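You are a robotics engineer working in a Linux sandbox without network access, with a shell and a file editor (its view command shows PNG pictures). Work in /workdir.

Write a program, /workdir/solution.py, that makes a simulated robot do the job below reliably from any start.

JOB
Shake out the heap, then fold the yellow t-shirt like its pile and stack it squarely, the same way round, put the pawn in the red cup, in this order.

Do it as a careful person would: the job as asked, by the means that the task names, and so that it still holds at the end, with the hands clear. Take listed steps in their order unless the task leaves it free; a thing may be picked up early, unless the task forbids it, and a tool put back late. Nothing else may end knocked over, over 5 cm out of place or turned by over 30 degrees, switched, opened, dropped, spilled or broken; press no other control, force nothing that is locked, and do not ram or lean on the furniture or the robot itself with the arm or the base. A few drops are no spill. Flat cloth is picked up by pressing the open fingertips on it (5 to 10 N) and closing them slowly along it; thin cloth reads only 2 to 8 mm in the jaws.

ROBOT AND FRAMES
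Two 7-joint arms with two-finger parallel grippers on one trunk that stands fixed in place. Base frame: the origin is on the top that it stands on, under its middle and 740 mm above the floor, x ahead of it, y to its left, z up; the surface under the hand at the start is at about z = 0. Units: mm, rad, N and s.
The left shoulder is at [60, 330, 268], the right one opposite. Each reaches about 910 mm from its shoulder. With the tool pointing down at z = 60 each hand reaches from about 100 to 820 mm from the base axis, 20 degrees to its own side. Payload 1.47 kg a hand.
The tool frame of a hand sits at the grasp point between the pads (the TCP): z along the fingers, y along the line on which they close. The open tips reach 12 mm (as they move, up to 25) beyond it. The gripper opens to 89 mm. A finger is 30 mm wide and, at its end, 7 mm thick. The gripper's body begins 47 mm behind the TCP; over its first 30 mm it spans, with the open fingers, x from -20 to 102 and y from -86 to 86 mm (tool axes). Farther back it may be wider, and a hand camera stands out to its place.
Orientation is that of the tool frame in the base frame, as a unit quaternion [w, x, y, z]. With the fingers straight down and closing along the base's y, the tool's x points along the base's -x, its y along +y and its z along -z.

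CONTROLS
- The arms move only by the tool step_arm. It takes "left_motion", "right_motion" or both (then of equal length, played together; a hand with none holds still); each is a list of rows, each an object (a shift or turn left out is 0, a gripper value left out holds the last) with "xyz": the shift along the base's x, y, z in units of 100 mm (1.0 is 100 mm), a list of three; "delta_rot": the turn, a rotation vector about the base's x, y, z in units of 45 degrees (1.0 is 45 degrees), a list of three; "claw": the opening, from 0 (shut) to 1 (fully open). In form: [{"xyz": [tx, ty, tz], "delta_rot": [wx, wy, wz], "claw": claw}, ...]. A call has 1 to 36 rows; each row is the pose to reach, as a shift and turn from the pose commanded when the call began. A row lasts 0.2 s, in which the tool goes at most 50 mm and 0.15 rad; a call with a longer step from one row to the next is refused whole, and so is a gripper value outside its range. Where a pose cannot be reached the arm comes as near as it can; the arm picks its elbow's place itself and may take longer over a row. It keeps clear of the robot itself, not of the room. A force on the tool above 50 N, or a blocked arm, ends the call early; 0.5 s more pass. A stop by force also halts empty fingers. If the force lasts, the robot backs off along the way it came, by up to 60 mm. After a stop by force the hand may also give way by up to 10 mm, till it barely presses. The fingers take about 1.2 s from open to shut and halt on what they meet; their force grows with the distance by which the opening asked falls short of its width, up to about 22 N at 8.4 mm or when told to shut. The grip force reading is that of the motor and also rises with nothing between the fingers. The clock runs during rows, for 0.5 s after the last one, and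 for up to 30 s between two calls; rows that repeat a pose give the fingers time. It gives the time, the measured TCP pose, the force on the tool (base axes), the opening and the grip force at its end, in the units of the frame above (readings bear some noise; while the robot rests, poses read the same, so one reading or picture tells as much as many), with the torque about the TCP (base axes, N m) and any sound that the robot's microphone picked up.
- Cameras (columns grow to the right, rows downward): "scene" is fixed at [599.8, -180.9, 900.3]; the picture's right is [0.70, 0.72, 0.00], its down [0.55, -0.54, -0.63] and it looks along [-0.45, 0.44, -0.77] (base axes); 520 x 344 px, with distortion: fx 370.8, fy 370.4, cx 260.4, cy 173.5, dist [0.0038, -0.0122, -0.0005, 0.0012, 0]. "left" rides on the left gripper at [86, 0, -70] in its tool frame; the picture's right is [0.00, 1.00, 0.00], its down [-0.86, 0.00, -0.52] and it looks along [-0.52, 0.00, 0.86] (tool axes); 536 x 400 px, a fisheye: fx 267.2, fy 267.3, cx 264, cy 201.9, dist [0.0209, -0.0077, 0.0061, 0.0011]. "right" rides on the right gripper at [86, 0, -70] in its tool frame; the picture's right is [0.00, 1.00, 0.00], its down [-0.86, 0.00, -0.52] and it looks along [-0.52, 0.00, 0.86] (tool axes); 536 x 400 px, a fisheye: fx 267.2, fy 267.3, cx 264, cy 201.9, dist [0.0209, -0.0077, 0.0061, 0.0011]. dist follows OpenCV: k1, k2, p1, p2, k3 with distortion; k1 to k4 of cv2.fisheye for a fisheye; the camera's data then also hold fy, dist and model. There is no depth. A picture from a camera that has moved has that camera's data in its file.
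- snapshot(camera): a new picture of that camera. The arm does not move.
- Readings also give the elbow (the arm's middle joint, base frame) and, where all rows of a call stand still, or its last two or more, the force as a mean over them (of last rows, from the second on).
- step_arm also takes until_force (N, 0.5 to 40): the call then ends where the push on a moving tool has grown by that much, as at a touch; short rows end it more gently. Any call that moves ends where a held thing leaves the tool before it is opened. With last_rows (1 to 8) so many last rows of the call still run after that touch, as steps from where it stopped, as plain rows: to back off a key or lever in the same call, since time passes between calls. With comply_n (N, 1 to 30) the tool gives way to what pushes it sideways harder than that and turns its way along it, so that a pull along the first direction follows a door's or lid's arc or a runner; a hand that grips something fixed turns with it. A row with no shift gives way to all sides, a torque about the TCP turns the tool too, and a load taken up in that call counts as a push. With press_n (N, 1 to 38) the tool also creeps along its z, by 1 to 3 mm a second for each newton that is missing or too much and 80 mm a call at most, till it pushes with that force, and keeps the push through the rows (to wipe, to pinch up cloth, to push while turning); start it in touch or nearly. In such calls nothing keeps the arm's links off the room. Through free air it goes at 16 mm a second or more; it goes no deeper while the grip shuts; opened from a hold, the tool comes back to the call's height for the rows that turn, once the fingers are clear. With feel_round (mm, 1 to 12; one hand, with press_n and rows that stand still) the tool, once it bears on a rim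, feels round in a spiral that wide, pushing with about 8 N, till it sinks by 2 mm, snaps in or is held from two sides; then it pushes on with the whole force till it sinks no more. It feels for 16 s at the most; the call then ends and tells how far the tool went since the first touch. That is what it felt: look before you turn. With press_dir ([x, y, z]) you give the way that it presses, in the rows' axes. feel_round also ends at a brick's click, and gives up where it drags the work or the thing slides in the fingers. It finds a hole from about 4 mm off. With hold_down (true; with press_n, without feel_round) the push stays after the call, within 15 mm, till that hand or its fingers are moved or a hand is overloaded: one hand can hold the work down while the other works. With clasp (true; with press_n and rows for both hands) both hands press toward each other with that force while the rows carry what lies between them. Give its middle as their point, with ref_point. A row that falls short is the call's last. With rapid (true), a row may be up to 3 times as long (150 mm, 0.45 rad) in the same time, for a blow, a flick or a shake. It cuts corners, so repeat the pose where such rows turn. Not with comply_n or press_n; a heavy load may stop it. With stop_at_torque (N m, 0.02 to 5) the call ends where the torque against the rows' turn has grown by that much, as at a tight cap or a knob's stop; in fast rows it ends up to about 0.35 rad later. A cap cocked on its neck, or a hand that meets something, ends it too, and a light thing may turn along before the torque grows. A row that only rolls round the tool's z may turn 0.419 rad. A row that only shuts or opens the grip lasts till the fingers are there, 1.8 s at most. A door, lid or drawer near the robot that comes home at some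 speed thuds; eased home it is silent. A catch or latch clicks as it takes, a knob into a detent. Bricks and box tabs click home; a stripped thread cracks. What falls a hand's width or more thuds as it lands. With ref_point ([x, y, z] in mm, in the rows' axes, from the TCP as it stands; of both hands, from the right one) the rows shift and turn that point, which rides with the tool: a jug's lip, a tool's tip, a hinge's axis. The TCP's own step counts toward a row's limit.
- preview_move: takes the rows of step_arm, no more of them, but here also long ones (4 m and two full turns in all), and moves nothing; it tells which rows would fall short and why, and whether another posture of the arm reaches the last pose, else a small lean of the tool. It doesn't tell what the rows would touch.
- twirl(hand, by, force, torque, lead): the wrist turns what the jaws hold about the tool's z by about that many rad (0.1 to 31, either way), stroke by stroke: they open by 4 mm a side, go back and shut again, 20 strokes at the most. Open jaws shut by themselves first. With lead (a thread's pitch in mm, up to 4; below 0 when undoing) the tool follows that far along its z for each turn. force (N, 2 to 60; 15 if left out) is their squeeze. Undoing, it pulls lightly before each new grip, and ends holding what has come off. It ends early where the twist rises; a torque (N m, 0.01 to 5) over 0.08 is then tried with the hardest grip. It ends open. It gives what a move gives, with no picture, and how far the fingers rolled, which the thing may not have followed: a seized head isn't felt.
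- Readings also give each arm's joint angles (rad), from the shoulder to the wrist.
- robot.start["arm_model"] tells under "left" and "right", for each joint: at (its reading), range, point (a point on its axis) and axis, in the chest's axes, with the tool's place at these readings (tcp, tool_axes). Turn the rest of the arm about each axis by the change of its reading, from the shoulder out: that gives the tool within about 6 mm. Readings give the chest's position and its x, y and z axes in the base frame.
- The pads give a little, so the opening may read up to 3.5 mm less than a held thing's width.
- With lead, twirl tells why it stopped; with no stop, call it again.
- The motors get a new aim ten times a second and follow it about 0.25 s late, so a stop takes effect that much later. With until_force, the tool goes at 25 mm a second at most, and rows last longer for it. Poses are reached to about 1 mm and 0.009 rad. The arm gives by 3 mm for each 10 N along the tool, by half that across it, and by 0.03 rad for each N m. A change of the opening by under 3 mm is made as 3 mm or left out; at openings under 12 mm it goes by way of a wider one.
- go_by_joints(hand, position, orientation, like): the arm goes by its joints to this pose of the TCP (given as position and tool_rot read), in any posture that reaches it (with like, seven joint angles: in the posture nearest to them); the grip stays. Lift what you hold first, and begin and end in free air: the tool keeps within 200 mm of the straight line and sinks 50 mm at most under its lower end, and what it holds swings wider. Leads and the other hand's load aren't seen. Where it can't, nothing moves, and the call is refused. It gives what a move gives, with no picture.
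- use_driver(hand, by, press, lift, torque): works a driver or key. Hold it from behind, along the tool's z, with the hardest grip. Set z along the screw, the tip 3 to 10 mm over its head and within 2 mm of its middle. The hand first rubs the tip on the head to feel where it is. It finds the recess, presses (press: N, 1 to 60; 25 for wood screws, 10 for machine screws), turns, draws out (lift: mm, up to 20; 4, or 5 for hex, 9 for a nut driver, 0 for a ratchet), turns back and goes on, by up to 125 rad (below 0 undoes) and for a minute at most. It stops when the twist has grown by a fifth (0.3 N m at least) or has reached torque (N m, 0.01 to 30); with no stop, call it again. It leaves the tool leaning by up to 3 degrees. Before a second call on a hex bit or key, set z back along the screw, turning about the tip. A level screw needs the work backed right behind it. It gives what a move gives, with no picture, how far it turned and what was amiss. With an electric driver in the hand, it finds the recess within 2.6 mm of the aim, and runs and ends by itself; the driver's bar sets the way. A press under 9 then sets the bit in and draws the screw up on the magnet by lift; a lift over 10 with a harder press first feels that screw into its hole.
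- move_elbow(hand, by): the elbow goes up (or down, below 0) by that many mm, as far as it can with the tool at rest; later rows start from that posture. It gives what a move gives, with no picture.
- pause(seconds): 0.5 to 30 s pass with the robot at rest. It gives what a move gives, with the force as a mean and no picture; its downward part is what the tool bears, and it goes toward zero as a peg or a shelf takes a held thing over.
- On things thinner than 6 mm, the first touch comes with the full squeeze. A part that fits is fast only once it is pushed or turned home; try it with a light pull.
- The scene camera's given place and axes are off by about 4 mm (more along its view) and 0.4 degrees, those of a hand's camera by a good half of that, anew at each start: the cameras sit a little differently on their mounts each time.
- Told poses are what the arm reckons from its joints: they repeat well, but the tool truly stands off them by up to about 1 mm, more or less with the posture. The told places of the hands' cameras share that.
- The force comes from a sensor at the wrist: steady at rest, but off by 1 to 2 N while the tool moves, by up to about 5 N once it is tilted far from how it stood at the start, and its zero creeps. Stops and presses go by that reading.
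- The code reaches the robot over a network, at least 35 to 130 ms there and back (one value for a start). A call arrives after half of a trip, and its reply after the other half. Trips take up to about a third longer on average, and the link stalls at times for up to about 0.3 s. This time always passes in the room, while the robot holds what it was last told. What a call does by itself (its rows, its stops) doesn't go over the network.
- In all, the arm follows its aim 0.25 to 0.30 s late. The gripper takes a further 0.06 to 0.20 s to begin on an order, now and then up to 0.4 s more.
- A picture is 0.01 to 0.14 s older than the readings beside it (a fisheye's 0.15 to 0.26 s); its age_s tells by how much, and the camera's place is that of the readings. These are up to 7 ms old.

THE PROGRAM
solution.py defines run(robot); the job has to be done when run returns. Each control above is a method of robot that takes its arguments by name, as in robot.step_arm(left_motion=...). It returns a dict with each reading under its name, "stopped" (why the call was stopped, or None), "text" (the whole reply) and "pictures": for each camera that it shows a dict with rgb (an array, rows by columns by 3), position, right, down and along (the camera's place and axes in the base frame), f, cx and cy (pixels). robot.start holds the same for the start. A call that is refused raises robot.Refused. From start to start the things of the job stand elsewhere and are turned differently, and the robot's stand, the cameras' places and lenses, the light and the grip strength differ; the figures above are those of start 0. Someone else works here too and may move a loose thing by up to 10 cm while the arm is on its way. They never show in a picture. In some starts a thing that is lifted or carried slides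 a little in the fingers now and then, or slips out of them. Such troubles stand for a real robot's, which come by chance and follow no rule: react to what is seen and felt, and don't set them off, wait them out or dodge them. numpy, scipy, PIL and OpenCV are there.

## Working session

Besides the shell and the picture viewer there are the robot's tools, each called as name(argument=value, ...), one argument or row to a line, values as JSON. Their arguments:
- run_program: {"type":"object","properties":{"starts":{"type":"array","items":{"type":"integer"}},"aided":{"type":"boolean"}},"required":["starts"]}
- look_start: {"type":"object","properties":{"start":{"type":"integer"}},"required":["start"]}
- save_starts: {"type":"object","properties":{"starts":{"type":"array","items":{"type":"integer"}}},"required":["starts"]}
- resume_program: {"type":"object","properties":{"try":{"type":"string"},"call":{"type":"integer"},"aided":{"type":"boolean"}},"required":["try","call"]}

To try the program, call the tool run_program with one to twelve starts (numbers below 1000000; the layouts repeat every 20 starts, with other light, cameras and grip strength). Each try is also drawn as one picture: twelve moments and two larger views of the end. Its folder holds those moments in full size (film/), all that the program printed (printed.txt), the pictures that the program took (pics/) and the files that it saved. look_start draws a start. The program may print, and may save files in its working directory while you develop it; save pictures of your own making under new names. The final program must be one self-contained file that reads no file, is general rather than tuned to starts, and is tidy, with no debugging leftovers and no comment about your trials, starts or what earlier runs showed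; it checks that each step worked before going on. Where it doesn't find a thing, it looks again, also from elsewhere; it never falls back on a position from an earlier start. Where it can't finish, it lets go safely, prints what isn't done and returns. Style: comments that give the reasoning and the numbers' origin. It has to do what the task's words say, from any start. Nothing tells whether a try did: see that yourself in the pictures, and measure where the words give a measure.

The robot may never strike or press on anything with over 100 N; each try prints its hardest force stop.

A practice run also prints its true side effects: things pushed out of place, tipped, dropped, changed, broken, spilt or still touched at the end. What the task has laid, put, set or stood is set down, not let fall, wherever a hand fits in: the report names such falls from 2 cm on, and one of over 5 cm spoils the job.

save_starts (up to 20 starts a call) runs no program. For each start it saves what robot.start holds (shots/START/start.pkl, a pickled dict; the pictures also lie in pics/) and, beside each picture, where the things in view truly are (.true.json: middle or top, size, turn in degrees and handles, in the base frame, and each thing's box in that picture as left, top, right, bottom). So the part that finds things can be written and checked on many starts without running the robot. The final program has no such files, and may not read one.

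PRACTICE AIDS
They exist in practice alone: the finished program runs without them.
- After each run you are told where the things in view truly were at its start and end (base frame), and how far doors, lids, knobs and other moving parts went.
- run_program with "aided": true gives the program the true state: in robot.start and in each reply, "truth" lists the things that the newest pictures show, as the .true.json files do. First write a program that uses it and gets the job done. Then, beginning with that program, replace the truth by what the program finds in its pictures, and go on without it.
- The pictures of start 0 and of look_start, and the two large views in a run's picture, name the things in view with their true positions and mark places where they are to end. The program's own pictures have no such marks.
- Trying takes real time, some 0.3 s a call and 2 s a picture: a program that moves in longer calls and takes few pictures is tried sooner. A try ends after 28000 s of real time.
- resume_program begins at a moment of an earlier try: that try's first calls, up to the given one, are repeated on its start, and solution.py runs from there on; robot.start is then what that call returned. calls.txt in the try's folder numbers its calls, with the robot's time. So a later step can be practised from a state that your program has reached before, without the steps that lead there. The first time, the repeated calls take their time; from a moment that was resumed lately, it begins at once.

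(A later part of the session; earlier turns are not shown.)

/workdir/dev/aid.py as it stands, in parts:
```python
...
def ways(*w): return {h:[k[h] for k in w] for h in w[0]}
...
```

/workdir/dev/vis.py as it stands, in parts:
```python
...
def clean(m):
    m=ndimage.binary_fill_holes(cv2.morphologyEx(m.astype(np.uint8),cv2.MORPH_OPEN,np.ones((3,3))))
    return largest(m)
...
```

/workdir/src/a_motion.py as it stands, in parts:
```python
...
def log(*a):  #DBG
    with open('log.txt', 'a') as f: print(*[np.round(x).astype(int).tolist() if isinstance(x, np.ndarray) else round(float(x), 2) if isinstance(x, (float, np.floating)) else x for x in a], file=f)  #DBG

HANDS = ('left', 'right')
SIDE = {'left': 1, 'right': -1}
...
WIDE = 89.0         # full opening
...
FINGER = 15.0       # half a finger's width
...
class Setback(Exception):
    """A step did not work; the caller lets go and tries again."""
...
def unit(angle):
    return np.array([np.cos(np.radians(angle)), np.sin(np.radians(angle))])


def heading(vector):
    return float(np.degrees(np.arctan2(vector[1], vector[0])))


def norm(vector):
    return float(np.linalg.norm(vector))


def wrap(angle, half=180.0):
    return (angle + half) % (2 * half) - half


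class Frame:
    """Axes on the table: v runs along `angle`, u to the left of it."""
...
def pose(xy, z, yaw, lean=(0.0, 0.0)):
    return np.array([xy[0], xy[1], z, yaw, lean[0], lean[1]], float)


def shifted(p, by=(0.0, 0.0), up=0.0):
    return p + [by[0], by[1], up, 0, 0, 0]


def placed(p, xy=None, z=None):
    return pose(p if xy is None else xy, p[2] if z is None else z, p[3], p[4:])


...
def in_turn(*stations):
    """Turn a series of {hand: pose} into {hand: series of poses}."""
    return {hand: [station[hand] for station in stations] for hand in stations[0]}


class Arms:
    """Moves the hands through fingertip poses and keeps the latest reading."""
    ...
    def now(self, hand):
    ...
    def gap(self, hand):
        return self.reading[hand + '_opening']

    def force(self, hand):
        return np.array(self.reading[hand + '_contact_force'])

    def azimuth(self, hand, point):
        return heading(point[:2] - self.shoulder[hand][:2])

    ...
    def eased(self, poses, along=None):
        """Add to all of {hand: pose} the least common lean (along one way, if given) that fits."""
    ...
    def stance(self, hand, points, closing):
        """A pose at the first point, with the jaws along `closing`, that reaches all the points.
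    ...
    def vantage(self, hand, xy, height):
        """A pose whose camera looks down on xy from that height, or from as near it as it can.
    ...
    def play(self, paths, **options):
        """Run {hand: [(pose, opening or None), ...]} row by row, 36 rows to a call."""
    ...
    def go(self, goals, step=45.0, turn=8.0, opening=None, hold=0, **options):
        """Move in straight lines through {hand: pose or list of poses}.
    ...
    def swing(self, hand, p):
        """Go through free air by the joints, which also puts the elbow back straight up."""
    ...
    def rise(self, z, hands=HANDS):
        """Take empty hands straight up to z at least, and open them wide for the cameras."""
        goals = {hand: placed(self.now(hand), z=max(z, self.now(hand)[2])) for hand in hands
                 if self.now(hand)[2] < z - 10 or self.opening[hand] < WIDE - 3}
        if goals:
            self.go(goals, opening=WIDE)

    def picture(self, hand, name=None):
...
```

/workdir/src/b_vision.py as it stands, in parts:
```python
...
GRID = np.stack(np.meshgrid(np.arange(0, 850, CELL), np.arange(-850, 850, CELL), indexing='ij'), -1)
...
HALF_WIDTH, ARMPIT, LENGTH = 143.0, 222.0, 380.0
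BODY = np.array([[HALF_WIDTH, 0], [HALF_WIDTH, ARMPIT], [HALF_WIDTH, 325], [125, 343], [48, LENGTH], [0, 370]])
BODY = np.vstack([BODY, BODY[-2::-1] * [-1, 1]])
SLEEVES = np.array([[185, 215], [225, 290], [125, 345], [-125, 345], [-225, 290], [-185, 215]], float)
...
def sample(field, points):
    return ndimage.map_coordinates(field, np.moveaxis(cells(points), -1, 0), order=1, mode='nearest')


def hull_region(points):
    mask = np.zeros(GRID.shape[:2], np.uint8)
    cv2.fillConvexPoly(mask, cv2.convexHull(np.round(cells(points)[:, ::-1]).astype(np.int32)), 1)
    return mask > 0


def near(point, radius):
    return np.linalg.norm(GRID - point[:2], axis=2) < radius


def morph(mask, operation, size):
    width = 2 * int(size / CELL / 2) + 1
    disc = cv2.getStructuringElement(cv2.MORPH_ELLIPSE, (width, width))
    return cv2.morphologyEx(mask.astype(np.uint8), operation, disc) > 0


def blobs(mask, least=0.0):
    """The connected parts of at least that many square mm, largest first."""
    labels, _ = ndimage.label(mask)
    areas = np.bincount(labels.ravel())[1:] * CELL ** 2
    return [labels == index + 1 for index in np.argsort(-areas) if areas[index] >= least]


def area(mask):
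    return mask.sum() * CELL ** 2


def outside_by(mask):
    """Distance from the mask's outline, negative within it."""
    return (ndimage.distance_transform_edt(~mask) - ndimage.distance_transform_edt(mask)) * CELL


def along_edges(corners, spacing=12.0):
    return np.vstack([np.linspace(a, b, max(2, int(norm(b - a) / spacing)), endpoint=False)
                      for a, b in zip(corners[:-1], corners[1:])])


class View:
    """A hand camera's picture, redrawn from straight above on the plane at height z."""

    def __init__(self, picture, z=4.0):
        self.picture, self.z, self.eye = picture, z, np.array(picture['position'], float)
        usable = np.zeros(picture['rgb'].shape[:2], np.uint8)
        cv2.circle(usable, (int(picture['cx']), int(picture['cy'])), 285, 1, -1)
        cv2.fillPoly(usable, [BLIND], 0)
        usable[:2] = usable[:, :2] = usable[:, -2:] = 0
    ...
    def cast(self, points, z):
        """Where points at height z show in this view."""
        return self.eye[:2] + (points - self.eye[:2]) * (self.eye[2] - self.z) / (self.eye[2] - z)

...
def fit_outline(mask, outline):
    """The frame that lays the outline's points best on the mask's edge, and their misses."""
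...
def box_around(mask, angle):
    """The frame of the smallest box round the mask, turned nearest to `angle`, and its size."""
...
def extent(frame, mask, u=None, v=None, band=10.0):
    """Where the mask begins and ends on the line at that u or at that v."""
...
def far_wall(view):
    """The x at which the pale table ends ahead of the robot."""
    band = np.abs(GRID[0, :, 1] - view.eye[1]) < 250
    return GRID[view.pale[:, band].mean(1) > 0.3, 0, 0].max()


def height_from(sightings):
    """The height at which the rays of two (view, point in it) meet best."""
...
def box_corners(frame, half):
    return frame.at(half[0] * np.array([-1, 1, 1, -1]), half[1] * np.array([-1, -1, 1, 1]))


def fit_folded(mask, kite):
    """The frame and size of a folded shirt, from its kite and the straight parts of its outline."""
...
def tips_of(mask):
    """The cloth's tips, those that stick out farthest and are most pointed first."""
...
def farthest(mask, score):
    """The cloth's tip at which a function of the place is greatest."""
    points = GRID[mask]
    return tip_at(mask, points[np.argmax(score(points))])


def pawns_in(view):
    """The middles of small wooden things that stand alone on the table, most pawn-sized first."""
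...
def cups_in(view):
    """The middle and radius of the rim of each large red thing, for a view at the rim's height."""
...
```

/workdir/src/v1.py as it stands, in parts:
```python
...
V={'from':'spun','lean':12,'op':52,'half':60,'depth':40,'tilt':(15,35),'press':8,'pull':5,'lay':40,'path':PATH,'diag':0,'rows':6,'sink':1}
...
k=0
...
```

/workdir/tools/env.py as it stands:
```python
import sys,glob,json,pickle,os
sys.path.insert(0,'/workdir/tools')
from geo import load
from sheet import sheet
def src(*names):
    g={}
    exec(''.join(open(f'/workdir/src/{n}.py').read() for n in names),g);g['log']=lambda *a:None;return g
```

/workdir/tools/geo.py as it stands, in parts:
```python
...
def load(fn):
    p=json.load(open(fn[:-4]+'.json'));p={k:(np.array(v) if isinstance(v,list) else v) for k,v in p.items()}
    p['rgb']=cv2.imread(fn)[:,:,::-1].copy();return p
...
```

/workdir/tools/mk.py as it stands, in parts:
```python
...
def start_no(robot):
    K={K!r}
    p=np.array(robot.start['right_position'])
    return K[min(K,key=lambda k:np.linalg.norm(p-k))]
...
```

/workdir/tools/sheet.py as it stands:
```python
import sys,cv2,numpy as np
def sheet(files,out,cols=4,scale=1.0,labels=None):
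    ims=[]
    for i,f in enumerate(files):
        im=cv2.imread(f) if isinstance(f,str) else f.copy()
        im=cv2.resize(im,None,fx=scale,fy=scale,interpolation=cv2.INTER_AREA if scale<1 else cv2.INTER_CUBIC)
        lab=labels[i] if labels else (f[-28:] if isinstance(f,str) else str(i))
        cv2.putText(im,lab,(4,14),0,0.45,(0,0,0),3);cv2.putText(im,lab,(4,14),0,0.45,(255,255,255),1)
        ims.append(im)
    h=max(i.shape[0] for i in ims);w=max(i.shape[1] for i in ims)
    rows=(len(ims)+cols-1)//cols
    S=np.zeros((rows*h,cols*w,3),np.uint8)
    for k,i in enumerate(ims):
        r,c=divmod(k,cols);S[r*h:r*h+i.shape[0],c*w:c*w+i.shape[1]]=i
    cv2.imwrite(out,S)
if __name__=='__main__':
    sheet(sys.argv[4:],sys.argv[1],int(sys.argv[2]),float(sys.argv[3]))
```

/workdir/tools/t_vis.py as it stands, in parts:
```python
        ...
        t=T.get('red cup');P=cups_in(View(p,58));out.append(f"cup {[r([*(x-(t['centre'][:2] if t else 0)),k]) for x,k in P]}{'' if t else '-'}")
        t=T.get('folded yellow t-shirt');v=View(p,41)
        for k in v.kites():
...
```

```bash
cd /workdir; cat > src/c_job.py <<'E'


# ---------------------------------------------------------------- the job

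PARK = {'left': pose((490, 320), 300, -20), 'right': pose((430, -400), 300, 0)}
CLEAR = 120.0       # height at which the hands travel: over the cup, and over the pile with the shirt on it
HELD = 1.5          # two layers of cloth read 2 mm in the jaws, one layer or none less than this
GRIP_U = 64.0       # two hands hold the folded shirt this far from its middle, just within its edges
APART = 12.0        # hands that close together lean apart by this much, or their bodies would meet


class Job:
    def __init__(self, robot):
        self.arms = Arms(robot)
        self.pile = self.pile_size = self.pile_top = None
        self.lane = None        # y of the free stretch of table on which the shirt is worked
        self.on_pile = False    # whether the shirt has been left on the pile
        self.misses = 0         # pinches of a tip that came up empty; each moves on to the next tip

    # ------------------------------------------------------------ looking

    def make_room(self, hand):
        """Lift both hands off the work and park the other one."""
        self.arms.rise(CLEAR)
        other = HANDS[hand == 'left']
        if norm(self.arms.now(other)[:3] - PARK[other][:3]) > 40:
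            self.arms.swing(other, PARK[other])

    def look(self, xy, height, plane=4.0, hand=None, name=None):
        hand = hand or ('left' if xy[1] > 180 else 'right')
        self.make_room(hand)
        self.arms.swing(hand, self.arms.vantage(hand, xy, height))
        return View(self.arms.picture(hand, name), plane)

    def cloth_in(self, view):
        """The loose shirt: the largest yellow patch apart from the pile and the orange wall."""
        corners = box_corners(self.pile, self.pile_size / 2 + 16)    # the pile's shirts lie a little askew
        pile = hull_region(np.vstack([corners, view.cast(corners, self.pile_top)]))
        cloth = morph(view.yellow | view.teal, cv2.MORPH_CLOSE, 8) & ~pile & (GRID[..., 0] < self.arms.wall - 4)
        found = blobs(morph(cloth, cv2.MORPH_OPEN, 6), 5000)
        return ndimage.binary_fill_holes(found[0]) if found else None

    def find_shirt(self, xy=None, height=480, plane=4.0, name=None):
        """A view that shows the whole shirt, and the shirt in it."""
        x = self.arms.wall - 240
        spots = [(x, self.lane), (x, self.lane - 250), (x, self.lane + 250), (250, self.lane)]
        spots = spots if xy is None else [xy] + spots
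        for _ in range(len(spots) + 2):
            spot = spots.pop(0)
            view = self.look(spot, height, plane, name=name)
            shirt = self.cloth_in(view)
            height = 480
            if shirt is not None:
                if not (morph(shirt, cv2.MORPH_DILATE, 8) & ~view.seen).any() or norm(GRID[shirt].mean(0) - spot) < 25:
                    return view, shirt
                spots.insert(0, GRID[shirt].mean(0))
            if not spots:
                break
        raise Setback('the shirt is nowhere to be seen')

    def survey(self):
        """Find the wall, the pile and the stretch of table that has room for the flat shirt."""
        arms = self.arms
        left = arms.now('left')
        if left[1] > 340:   # it may begin close to a wall, so it is drawn in before it turns
            arms.go({'left': placed(left, (max(left[0], 330), left[1] - 110))})
        arms.swing('right', arms.vantage('right', (500, -220), 520))
        wide = View(arms.picture('right'))
        arms.wall = far_wall(wide)
        self.find_pile(wide)
        taken = morph(wide.seen & ~wide.pale & ~morph(wide.yellow, cv2.MORPH_DILATE, 30), cv2.MORPH_OPEN, 20)
        taken |= hull_region(box_corners(self.pile, self.pile_size / 2 + 8))
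        room = outside_by(taken & (GRID[..., 0] < arms.wall - 30))
        outline = np.vstack([along_edges(BODY), along_edges(SLEEVES)])

        def crowding(y):
            # 30 mm all round; of equally free lanes, the one in which both arms work at ease.
            gaps = sample(room, Frame((arms.wall - LENGTH - 30, y), 0).at(*outline.T))
            return max(0.0, 30 - gaps.min()) + 0.05 * abs(y + 150)

        self.lane = float(min(range(-330, 101, 5), key=crowding))
        log('wall', arms.wall, 'lane', self.lane, crowding(self.lane))  #DBG

    def find_pile(self, earlier):
        """Measure the pile from straight above; an earlier view from aside gives its height."""
        def pile_kite(view):
            cloth = ndimage.binary_fill_holes(view.yellow)
            kites = [kite for kite in view.kites() if cloth[hull_region(box_corners(kite, (65, 75)))].mean() > 0.97]
            return cloth, (kites[0] if kites else None)

        plane = self.pile_top or 40.0   # at first a guess, which only steers the camera
        aside = View(earlier.picture, plane)
        for spot in ((330, 120), (400, 300), (220, 0), (450, -50), (300, -300), None):
            glimpse = pile_kite(aside)[1]
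            if glimpse is not None:
                above = self.look(glimpse.origin, 370, plane, name='pile')
                kite = pile_kite(above)[1]
                if kite is not None:
                    break
            if spot is None:
                raise Setback('the pile of yellow t-shirts is nowhere to be seen')
            aside = self.look(spot, 480, plane)
        if self.pile_top is None:
            self.pile_top = float(np.clip(height_from([(aside, glimpse.origin), (above, kite.origin)]), 15, 120))
            above = View(above.picture, self.pile_top)
        cloth, better = pile_kite(above)
        self.pile, self.pile_size = fit_folded(cloth, better or kite)
        log('pile', self.pile.origin, self.pile.angle, self.pile_size, self.pile_top, 'kite', kite.origin, kite.angle, [(np.array(t['centre']), t['yaw'] + 90) for t in self.arms.truth or [] if t['name'].startswith('folded y')])  #DBG

    # ------------------------------------------------------------ gripping cloth

    def pinch(self, grips, opening=30.0, press=7.0, floor=4.0, curl=0.0):
        """Pinch up the cloth's edge with each of {hand: (pose, inward)}; tell whether all hold.

        The inner finger presses on the cloth at the pose and stays there, while the outer one
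        sweeps the edge up against it. `curl` tips the hand further inward as it shuts, which keeps
        the outer finger on the table when the inner one rests on many layers.
        """
        arms = self.arms
        starts = {}
        for hand, (p, inward) in grips.items():
            tilt, sideways = np.sin(np.radians([abs(p[4:] @ inward), norm(p[4:] - inward * (p[4:] @ inward))]))
            starts[hand] = placed(p, p[:2] - inward * opening / 2,
                                  floor + 0.8 * FINGER * sideways + (opening / 2 + 7) * tilt)
            arms.swing(hand, placed(starts[hand], z=floor + CLEAR))
        arms.go({hand: [shifted(p, up=10), p] for hand, p in starts.items()}, step=[35, 10], opening=opening)
        if any(norm(arms.now(hand)[:2] - p[:2]) > 10 for hand, p in starts.items()):
            raise Setback('the cloth is out of reach')
        if curl:
            arms.go({hand: arms.now(hand) for hand in grips}, hold=2, press_n=press)
        paths = {}
        for hand, (p, inward) in grips.items():
            sink = opening / 2 * np.sin(np.radians(p[4:] @ inward))
            stroke = np.r_[inward * opening / 2, -sink, 0, curl * inward]
            gaps = [*np.linspace(opening, 13, int(opening / 9)), 0, 0]
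            paths[hand] = [(arms.now(hand) + stroke * (1 - gap / opening), gap) for gap in gaps]
        arms.play(paths, press_n=press)
        if any(arms.gap(hand) > 10 for hand in grips):    # a row that fell short ended the call
            arms.go({hand: arms.now(hand) for hand in grips}, opening=0, hold=1)
        return all(arms.gap(hand) > HELD for hand in grips)

    def pinch_tip(self, hand, tip, inward, then=()):
        """Pinch a tip of the cloth, going deeper each time the jaws come up empty."""
        for depth in (22, 32):
            at = tip + depth * inward
            p = self.arms.stance(hand, [at, *then], heading(inward))
            if self.pinch({hand: (p, inward)}, opening=depth + 8):
                return
            self.release({hand: -inward}, sweep=5)
            self.arms.rise(CLEAR, [hand])
        self.misses += 1
        raise Setback('a tip of the shirt could not be pinched')

    def release(self, ways, sweep=20.0):
        """Open {hand: way} and stroke the pinched edge flat along that way, then back off upward."""
        goals = {}
        for hand, way in ways.items():
            p = self.arms.now(hand)
            # A hand tilted along its jaws lifts as it opens, so that the lower finger does not dig in.
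            lift = 15 * np.sin(np.radians(abs(p[4:] @ way)))
            goals[hand] = [shifted(p, up=lift), shifted(p, sweep * way, 3 + 2 * lift),
                           shifted(p, 0.6 * sweep * way, 60 + 2 * lift)]
        self.arms.go(goals, step=[10, 12, 40], opening=30)

    def check_held(self, hands):
        if any(self.arms.gap(hand) < 0.8 for hand in hands):
            raise Setback('the shirt slipped out of the fingers')

    def shake(self, hands):
        """Three brisk bobs of 70 mm, which loosen the folds."""
        low = {hand: self.arms.now(hand) for hand in hands}
        self.arms.play({hand: [(shifted(p, up=70), None), (p, None)] * 3 + [(p, None)] * 2
                        for hand, p in low.items()}, rapid=True)
        self.check_held(hands)

    def put_down(self):
        """After a setback: lay whatever is held on the free table, and lift the hands off."""
        arms = self.arms
        holding = [hand for hand in HANDS if arms.opening[hand] == 0 and arms.gap(hand) > 0.5]
        try:
            arms.rise(CLEAR, [hand for hand in HANDS if hand not in holding])
            if holding and self.lane is not None and max(arms.now(hand)[2] for hand in holding) > 60:
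                if len(holding) == 1:
                    self.make_room_for(holding[0])
                way = np.array([arms.wall - 230, self.lane]) - np.mean([arms.now(hand)[:2] for hand in holding], 0)
                over = {hand: shifted(arms.now(hand), way) for hand in holding}
                down = {hand: placed(p, z=30) for hand, p in over.items()}
                arms.go(in_turn(arms.eased(over), arms.eased(down)), step=35)
                self.on_pile = False
        except Setback as setback:
            log('put_down', setback)  #DBG
            pass    # the hands still have to open
        arms.go({hand: arms.now(hand) for hand in HANDS}, opening=[40], hold=2)
        arms.rise(CLEAR)

    # ------------------------------------------------------------ shaking out and spreading

    def both(self, x, z, half, yaws):
        """The hands to either side of the lane, leaning in toward the cloth between them."""
        return self.arms.eased({hand: pose((x, self.lane + SIDE[hand] * half), z, yaws[hand], (0, -15 * SIDE[hand]))
                                for hand in HANDS}, unit(0))

    def draw_out(self):
        """Shake the shirt from the right hand and lay it across the lane, still holding it.

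        What hangs lowest from any point is a corner or a sleeve. Returns that end and its distance.
        """
        arms = self.arms
        x, yaw = arms.wall - 140, np.clip(arms.now('right')[3], -90, 110)
        hang = arms.eased({'right': pose((x - 60, self.lane + 60), 460, yaw)})
        arms.go(in_turn({'right': shifted(arms.now('right'), up=150)}, hang))
        self.on_pile = False
        self.shake(['right'])
        # The longest way across the shirt is 420 mm: at that height the lowest end meets the table.
        arms.go(in_turn(arms.eased({'right': pose((x, self.lane + 200), 430, yaw)}),
                        arms.eased({'right': pose((x, self.lane - 215), 15, yaw)})), step=[45, 40])
        self.check_held(['right'])
        arms.swing('left', arms.vantage('left', (x - 30, self.lane + 140), 380))
        rope = self.cloth_in(View(arms.picture('left', 'rope')))
        if rope is None:
            raise Setback('the shirt is not where it was laid')
        grip = arms.now('right')[:2]
        end, inward = farthest(rope, lambda points: np.linalg.norm(points - grip, axis=1))
        log('rope', end, inward * 100, norm(end - grip))  #DBG
        return end, inward, norm(end - grip)

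    def take_ends(self):
        """From one grip of the right hand to two tips that lie far apart, one in each hand."""
        for _ in range(3):
            end, inward, length = self.draw_out()
            if length > 370:
                return self.pinch_tip('left', end, inward)
            self.release({'right': unit(-90)})
            self.make_room('right')
            self.pinch_tip('right', end, inward)
        raise Setback('the shirt stays tangled')

    def lay_by_tips(self):
        """Pull the two held tips taut, shake, and lay the shirt down away from the robot."""
        arms = self.arms
        yaws = {'left': np.clip(arms.now('left')[3], -170, 70), 'right': np.clip(arms.now('right')[3], -110, 110)}
        half = 160
        arms.go(in_turn({hand: shifted(arms.now(hand), up=60) for hand in HANDS}, self.both(420, 390, half, yaws)), hold=2)
        slack = arms.force('right')[1] - arms.force('left')[1]
        # Step by step, because the force reads true only at rest; 2 N in the cloth is taut.
        while half < 235 and arms.force('right')[1] - arms.force('left')[1] - slack < 4:
            half += 9
            arms.go(self.both(420, 390, half, yaws), hold=1)
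            self.check_held(HANDS)
        half -= 7
        log('half', half)  #DBG
        arms.go(self.both(420, 390, half, yaws))
        self.shake(HANDS)
        # About 290 mm hang below the hands; coming down at 45 degrees lays them without slack.
        arms.go(in_turn(self.both(arms.wall - 440, 300, half, yaws), self.both(arms.wall - 120, 20, half, yaws)),
                step=[45, 40])
        self.check_held(HANDS)
        ends = [arms.now(hand)[:2] for hand in HANDS]
        self.release({hand: unit(90 * SIDE[hand]) for hand in HANDS})
        return ends

    def take_sleeves(self, shirt, ends):
        """After a lay by a sleeve and the opposite hem corner, take both sleeves.

        The other sleeve then lies farthest from the line between the two, and nearer to the corner.
        """
        apex = farthest(shirt, lambda points: -points[:, 0])
        side = 1 if norm(ends[0] - apex[0]) > norm(ends[1] - apex[0]) else -1
        sleeve = farthest(shirt, lambda points: side * points[:, 1] + 0.3 * points[:, 0])
        tips = dict(zip(HANDS, (sleeve, apex)[::side]))
        log('sleeves', *tips['left'], *tips['right'])  #DBG
        self.arms.swing('right', PARK['right'])
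        for hand in HANDS:
            self.pinch_tip(hand, *tips[hand])

    def lay_by_hem(self, body):
        """Hang the shirt by its hem corners and lay it toward the robot, with the collar at the wall."""
        arms = self.arms
        half = HALF_WIDTH - 16
        yaws = {'left': -90, 'right': 90}
        for depth in (22, 30):
            grips = {hand: (pose(body.at(SIDE[hand] * half, depth), 0, body.angle + yaws[hand],
                                 -body.u * (15 if hand == 'left' else 0)), body.v) for hand in HANDS[::-1]}
            if self.pinch(grips, opening=depth + 8):
                break
            self.release({hand: -body.v for hand in HANDS}, sweep=10)
            arms.rise(CLEAR)
        else:
            raise Setback('the hem could not be pinched')
        stations = [self.both(x, z, half + 1, yaws) for x, z in
                    ((450, 390), (arms.wall - 45, LENGTH + 5), (arms.wall - 45 - LENGTH + 35, 12))]
        arms.go(in_turn({hand: shifted(arms.now(hand), up=120) for hand in HANDS}, *stations), step=[45, 45, 45, 40])
        self.check_held(HANDS)
        self.release({hand: unit(180) for hand in HANDS})

    def spread(self):
        """Shake the shirt out and leave it flat, face down, with the collar away from the robot."""
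        ends, laid_by = None, []
        for _ in range(14):
            view, shirt = self.find_shirt(name='spread')
            whole, whole_misses = fit_outline(shirt, FLAT_OUTLINE)
            body, hem_misses = fit_outline(shirt, HEM_OUTLINE)
            flat = whole_misses.mean() < 4.5 and whole_misses.max() < 22 and abs(whole.angle) < 20
            hem_shows = hem_misses.mean() < 4.5 and abs(body.angle) < 40 and area(shirt) > 55000
            log('spread', laid_by, 'whole', whole.origin, whole.angle, whole_misses.mean(), whole_misses.max(), 'hem', body.origin, body.angle, hem_misses.mean(), hem_misses.max(), 'area', area(shirt), 'print', area((view.teal | view.red) & shirt))  #DBG
            if flat and laid_by[-1:] == ['hem']:
                if area((view.teal | view.red) & shirt) < 150:
                    return whole, shirt
                # Face up. The hands can't cross, so the right one starts over with the left corner.
                corner = whole.at(HALF_WIDTH, 0)
                self.pinch_tip('right', *farthest(shirt, lambda points: -np.linalg.norm(points - corner, axis=1)))
                self.take_ends()
                ends, laid_by = self.lay_by_tips(), ['ends']
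            elif hem_shows and laid_by and laid_by[-2:] != ['hem', 'hem']:
                self.lay_by_hem(body)
                laid_by.append('hem')
            elif laid_by in (['ends'], ['ends', 'sleeves']):
                self.take_sleeves(shirt, ends)
                ends = self.lay_by_tips()
                laid_by.append('sleeves')
            else:
                shirt = self.cloth_in(self.look(GRID[shirt].mean(0), 480, name='heap')) if norm(GRID[shirt].mean(0) - view.eye[:2]) > 40 else shirt
                if shirt is None:
                    continue
                tips = tips_of(shirt)
                log('tips', *[t[0] for t in tips[:4]])  #DBG
                self.pinch_tip('right', *tips[self.misses % min(3, len(tips))])
                self.take_ends()
                ends, laid_by = self.lay_by_tips(), ['ends']
        raise Setback('the shirt does not come to lie flat')

    # ------------------------------------------------------------ folding

    def fold_in(self, body, shirt, side, v, line):
        """Turn the edge of one side over the line at u = `line`, taking hold of it at v."""
        arms = self.arms
        inward = -side * body.u
        edge = side * extent(body, shirt, v=v, band=12)[side > 0]
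        reach = edge - 22 - line
        log('fold_in', side, v, 'edge', edge)  #DBG
        if reach < 0:
            return
        self.pinch_tip('right', body.at(side * edge, v), inward, then=[body.at(side * (line - reach), v)])
        start = arms.now('right')
        reach = side * body.local(start)[0] - line
        # Over an arc a little flatter than a half circle, so that the rest is never dragged.
        arc = [placed(start, body.at(side * (line + 2 + (reach - 2) * np.cos(turn)), v),
                      max(start[2], 6) + 0.9 * reach * np.sin(turn) + 8 * turn / np.pi)
               for turn in np.radians([35, 70, 105, 140, 180])]
        arms.go({'right': arc}, step=18)
        self.release({'right': inward}, sweep=30)

    def tighten(self, body, side, v, edge, excess):
        """Draw a flap further in where its fold bulges: a pinch from above takes only the flap."""
        arms = self.arms
        inward = -side * body.u
        at = body.at(side * (edge - 32), v)
        p = arms.stance('right', [at], heading(inward))
        log('tighten', side, v, edge, excess)  #DBG
        if self.pinch({'right': (p, inward)}, opening=24, press=5, floor=8):
            start = arms.now('right')
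            # The fold moves half as far as the flap.
            arms.go({'right': [shifted(start, inward * excess, 14), shifted(start, inward * 2 * excess, 8)]}, step=10)
        self.release({'right': inward}, sweep=8)

    def fold_sides(self, body, shirt):
        """Fold both sides onto the back, to the pile's width; returns the strip."""
        half = self.pile_size[0] / 2 + 4
        middle = body.at(0, LENGTH / 2)
        for side in (1, -1):
            # The lower part first, which keeps the hem's corner clean. A fold is 7 mm round.
            for v, line in ((V['hemv'], half - V['hemin']), (V['slv'], half - V['slin'])):
                self.fold_in(body, shirt, side, v, line)
                shirt = self.find_shirt(middle, 430, 8, 'side')[1]
        for _ in range(6):
            strip, size = box_around(shirt, body.angle)
            places = [(side * extent(body, shirt, v=v, band=12)[side > 0], side, v)
                      for side in (1, -1) for v in range(30, 331, 20)]
            edge, side, v = max(places)
            log('strip', size, 'half', half, np.array([p[0] for p in places[:16]]), np.array([p[0] for p in places[16:]]))  #DBG
            if edge < half + V['tol']:
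                return shirt
            if edge > half + 24:
                self.fold_in(body, shirt, side, v, half - 7)
            else:
                self.tighten(body, side, v, edge, edge - half + 2)
            shirt = self.find_shirt(middle, 430, 8, 'fix')[1]
        if box_around(shirt, body.angle)[1][0] > 2 * half + 30:
            raise Setback('the sides do not stay folded')
        return shirt

    def pair(self, frame, v, z, tilt=0.0, half=GRIP_U, toe=0.0):
        """Both hands on a folded shirt, with the jaws along it and both cameras to the right."""
        return {hand: pose(frame.at(SIDE[hand] * half, v), z, frame.angle - 90 - SIDE[hand] * toe,
                           tilt * frame.v - SIDE[hand] * APART * frame.u) for hand in HANDS}

    def fold_up(self, body, shirt):
        """Carry the hem up to the shoulders; returns roughly where the folded shirt then lies."""
        arms = self.arms
        strip = box_around(shirt, body.angle)[0]
        hem, shoulder = ({hand: extent(strip, shirt, u=SIDE[hand] * GRIP_U)[end] for hand in HANDS} for end in (0, 1))
        for depth in (22, 30):
            grips = {hand: (self.pair(strip, hem[hand] + depth, 0)[hand], strip.v) for hand in HANDS[::-1]}
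            if self.pinch(grips, opening=depth + 8, floor=8):
                break
            self.release({hand: -strip.v for hand in HANDS}, sweep=10)
            arms.rise(CLEAR)
        else:
            raise Setback('the hem could not be pinched')
        # The hem is to end just short of the shoulders, hidden under them, and falls 12 mm past the jaws.
        goal = np.mean(list(shoulder.values())) - V['short'] - 12 - (depth - 22)
        starts = {hand: arms.now(hand) for hand in HANDS}
        radius = {hand: (goal - strip.local(p)[1]) / 2 for hand, p in starts.items()}
        arc = [arms.eased({hand: shifted(p, strip.v * radius[hand] * (1 - np.cos(turn)),
                                         0.85 * radius[hand] * np.sin(turn) + 14 * turn / np.pi)
                           for hand, p in starts.items()}, strip.v)
               for turn in np.radians([30, 60, 90, 120, 150, 180])]
        arms.go(in_turn(*arc), step=35)
        self.check_held(HANDS)
        self.release({hand: strip.v for hand in HANDS})
        return Frame(strip.at(0, LENGTH / 4), strip.angle)

    def measure_folded(self, guess, name=None):
        """The frame and outline of the folded shirt on the table, which must be of the pile's size."""
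        shirt = self.find_shirt(guess.origin, 370, 12, name)[1]
        frame, size = box_around(shirt, guess.angle)
        log('packet', frame.origin, frame.angle, size, area(shirt) / size.prod())  #DBG
        # It gathers by about 10 mm across when it is carried.
        if np.abs(size - self.pile_size - [15, 5]).max() > 30 or area(shirt) < 0.78 * size.prod():
            raise Setback('the fold is not neat')
        return frame, shirt

    # ------------------------------------------------------------ stacking

    def spin(self, folded):
        """Turn the folded shirt round on the table, so that both hands can reach its collar end.

        Two spread fingertips at 10 N take all layers along; much less slips, much more crumples.
        The shirt ends slanted, or the right wrist would be stretched straight as it scoops.
        """
        arms = self.arms
        to = np.array([arms.wall - 150, self.lane])
        angle = arms.azimuth('right', to - [60, GRIP_U]) + 30 - TOE
        p = pose(folded.at(0, -10), 14, folded.angle + 90)
        arms.swing('right', placed(p, z=CLEAR))
        arms.go({'right': [placed(p, z=40), p]}, step=[40, 15], opening=70)
        arms.go({'right': arms.now('right')}, hold=3, press_n=10)
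        start = arms.now('right')
        way = np.r_[to + 10 * unit(angle) - start[:2], 0, angle - 183 - folded.angle, 0, 0]
        # The fingers open as they turn, which keeps the cloth between them smooth.
        arms.play({'right': [(start + way * part, 70 + (WIDE - 70) * part) for part in np.linspace(0, 1, 26)[1:]]},
                  press_n=10)
        return Frame(to, angle)

    def scoop(self, folded, shirt):
        """Take all layers at both shoulders, one hand after the other, and lift them a little."""
        arms = self.arms
        points = GRID[shirt]
        edges = {}
        for hand in HANDS[::-1]:
            line = Frame(folded.at(SIDE[hand] * (V['half'] + 4), -75), folded.angle - SIDE[hand] * TOE)
            edges[hand] = line.at(0, extent(line, shirt, u=0, band=12)[0])
            p = pose(edges[hand] + V['depth'] * line.v, 0, line.angle - 90, 15 * line.v)
            self.pinch({hand: (p, line.v)}, opening=V['depth'] + 12, press=8, curl=V['curl'])
            p = shifted(arms.now(hand), up=6)
            p[4:] = 15 * folded.v - SIDE[hand] * (22 if hand == 'right' else 5) * folded.u    # room for the other
            arms.go({hand: p})
        v = np.mean([folded.local(arms.now(hand))[1] for hand in HANDS])
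        half = norm(arms.now('left')[:2] - arms.now('right')[:2]) / 2
        arms.go(arms.eased(self.pair(folded, v + 25, 70, 10, half + 2, TOE), folded.v), step=25)
        for hand in HANDS:  #DBG
            view = View(arms.picture(hand, 'lifted'), 3); spot = near(edges[hand] + 8 * folded.v, 10); log('left behind', hand, view.yellow[spot].mean(), view.seen[spot].mean(), view.pale[spot].mean())  #DBG
        return v, half

    def stack(self, folded, shirt):
        """Hang the folded shirt by its collar end and lay it on the pile, which turns it face up."""
        arms, pile = self.arms, self.pile
        v, half = self.scoop(folded, shirt)
        self.check_held(HANDS)
        half += V['pull']
        arms.go(in_turn(*[arms.eased(self.pair(folded, v + ahead, z, 0, half, TOE), folded.v)
                          for ahead, z in ((60, 190), (40, 270))]), step=30)
        arms.picture('scene', 'hang')  #DBG
        self.check_held(HANDS)
        # The fold meets the pile at its near edge, then the hands sweep forward and down. Measured
        # from that edge and the pile's top; the fingers point back along the cloth where they can.
        path = ((-5, 230), (10, 165), (85, 125), (140, 75), (160, 35), (167, 17))
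        self.on_pile = True
        arms.go(in_turn(*[arms.eased(self.pair(pile, ahead - self.pile_size[1] / 2, self.pile_top + up, -40, half, TOE), pile.v)
                          for ahead, up in path]), step=[35, 25, 25, 25, 15, 10])
        self.check_held(HANDS)
        self.release({hand: pile.v for hand in HANDS}, sweep=30)

    def check_stack(self):
        view = self.look(self.pile.origin, 400, self.pile_top + 20, name='placed')
        cloth = ndimage.binary_fill_holes(view.yellow) & near(self.pile.origin, 260) & (GRID[..., 0] < self.arms.wall - 20)
        local = self.pile.local(GRID[blobs(morph(cloth, cv2.MORPH_OPEN, 6))[0]])
        log('placed', local.min(0), local.max(0), [(self.pile.local(k.origin), wrap(k.angle - self.pile.angle)) for k in view.kites()])  #DBG

    # ------------------------------------------------------------ the pawn

    def pawn_pictures(self):  #DBG
        view = self.look((330, 300), 450, 20, name='pawnwide')  #DBG
        log('pawns', *pawns_in(view), 'cups', cups_in(View(view.picture, 58)))  #DBG
        for xy in pawns_in(view)[:1]:  #DBG
            log('pawn', *pawns_in(self.look(xy, 240, 20, hand='left', name='pawn')))  #DBG

    def make_room_for(self, hand):
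        other = HANDS[hand == 'left']
        if norm(self.arms.now(other)[:3] - PARK[other][:3]) > 40:
            self.arms.swing(other, PARK[other])

    def do_shirt(self):
        body, shirt = self.spread()
        shirt = self.fold_sides(body, shirt)
        folded, shirt = self.measure_folded(self.fold_up(body, shirt), 'packet')
        guess = self.spin(folded)
        self.find_pile(self.look((400, 0), 480))
        self.stack(*self.measure_folded(guess, 'spun'))
        self.check_stack()


def run(robot):
    V.update(VARIANTS.get(start_no(robot), {})); log('START', start_no(robot), V)  #DBG
    global TOE; TOE = V['toe']  #DBG
    job = Job(robot)
    job.survey()
    for attempt in range(2):
        try:
            job.do_shirt()
            break
        except Setback as setback:
            log('SETBACK', setback)  #DBG
            job.put_down()
            if robot_time(job) > 200: break  #DBG
    job.pawn_pictures()  #DBG
def robot_time(job): return job.arms.reading['time_s']  #DBG
E
python3 - <<'E'
s=open('/workdir/src/b_vision.py').read()
s=s.replace('''class View:''','''# The lines that a flat shirt's outline follows (not at the sleeves, which lie as they fall) ...
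FLAT_OUTLINE = np.vstack([along_edges(BODY[3:8]), along_edges(np.vstack([BODY[-2:], BODY[:2]]))])
# ... and those that show as soon as its lower part lies flat.
HEM_OUTLINE = along_edges(np.array([[HALF_WIDTH, 150], [HALF_WIDTH, 0], [-HALF_WIDTH, 0], [-HALF_WIDTH, 150]]))


class View:''')
open('/workdir/src/b_vision.py','w').write(s)
E
cat > tools/t_flat.py <<'E'
import sys;sys.path.insert(0,'/workdir/tools')
from env import *
globals().update(src('a_motion','b_vision','c_job'))
def job_for(s):
    d=pickle.load(open(f'shots/{s}/start.pkl','rb'))
    class R: start=d
    j=Job(R);T=[t for f in glob.glob(f'shots/{s}/pics/*.true.json') for t in json.load(open(f))['things']]
    t=max([t for t in T if t['name'].startswith('folded y')],key=lambda t:t['centre'][2]);j.pile=Frame(t['centre'],t['yaw']+90);j.pile_size=np.array([170.,190]);j.pile_top=41
    j.arms.wall=725 if s in(0,3,4,6,9,16) else 675;j.T=T
    return j
if __name__=='__main__':
  for fn in sys.argv[1:]:
    s=int(fn.split('start')[1].split('/')[0])%20;j=job_for(s);v=View(load(fn));m=j.cloth_in(v)
    if m is None: print(fn,'none');continue
    w,a=fit_outline(m,FLAT_OUTLINE);b,c=fit_outline(m,HEM_OUTLINE)
    print(fn[5:-4],f'whole {w.angle:.0f} {a.mean():.1f} {a.max():.0f} hem {b.angle:.0f} {c.mean():.1f} {c.max():.0f} area {area(m):.0f} print {area((v.teal|v.red)&m)}')
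E
python3 tools/t_flat.py runs/008_start{0,1,3,5,13}/v*flat.png runs/006_start{0,1,2,12,15,16}/v*flat.png runs/006_start{0,1,4,6,12,15}/v*sleeves.png runs/005_start{0,1,2}/v024*.png
```

```text
008_start0/v021_flat whole -1 2.6 10 hem -0 2.4 10 area 110360 print 0.0
008_start1/v021_flat whole -0 3.0 10 hem -0 2.6 10 area 110760 print 0.0
008_start3/v021_flat whole 0 2.8 11 hem 1 2.3 11 area 110624 print 0.0
008_start5/v021_flat whole -1 2.6 12 hem -1 2.3 12 area 110420 print 0.0
008_start13/v021_flat whole -0 3.4 20 hem 0 3.2 20 area 108316 print 0.0
006_start0/v022_flat whole 2 4.5 23 hem 2 5.6 22 area 108904 print 0.0
006_start1/v022_flat whole -97 56.6 94 hem 166 10.9 72 area 37672 print 0.0
006_start2/v022_flat whole -73 43.4 127 hem -89 7.3 23 area 49428 print 0.0
006_start12/v022_flat whole -180 2.8 9 hem 180 2.1 8 area 105048 print 568.0
006_start15/v021_flat whole -170 16.8 52 hem 83 9.6 35 area 96968 print 204.0
006_start16/v021_flat whole 116 68.1 124 hem -166 15.7 47 area 29680 print 0.0
006_start0/v012_sleeves whole 72 20.2 79 hem -8 4.4 28 area 77760 print 364.0
006_start1/v012_sleeves whole 74 19.6 81 hem -7 4.4 28 area 78180 print 308.0
006_start4/v012_sleeves whole -81 62.8 108 hem 5 14.5 59 area 31692 print 72.0
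006_start6/v012_sleeves whole 24 87.0 121 hem -63 18.7 80 area 18244 print 0.0
006_start12/v012_sleeves whole 179 15.9 57 hem 179 2.1 10 area 86280 print 228.0
006_start15/v012_sleeves whole -165 17.0 56 hem 83 9.6 36 area 96632 print 192.0
005_start0/v024_flat whole 74 24.0 83 hem -6 4.3 18 area 72816 print 324.0
005_start1/v024_flat whole 72 22.4 76 hem -5 4.1 17 area 75140 print 360.0
005_start2/v024_flat whole -101 27.1 94 hem -177 3.8 15 area 71904 print 392.0
```

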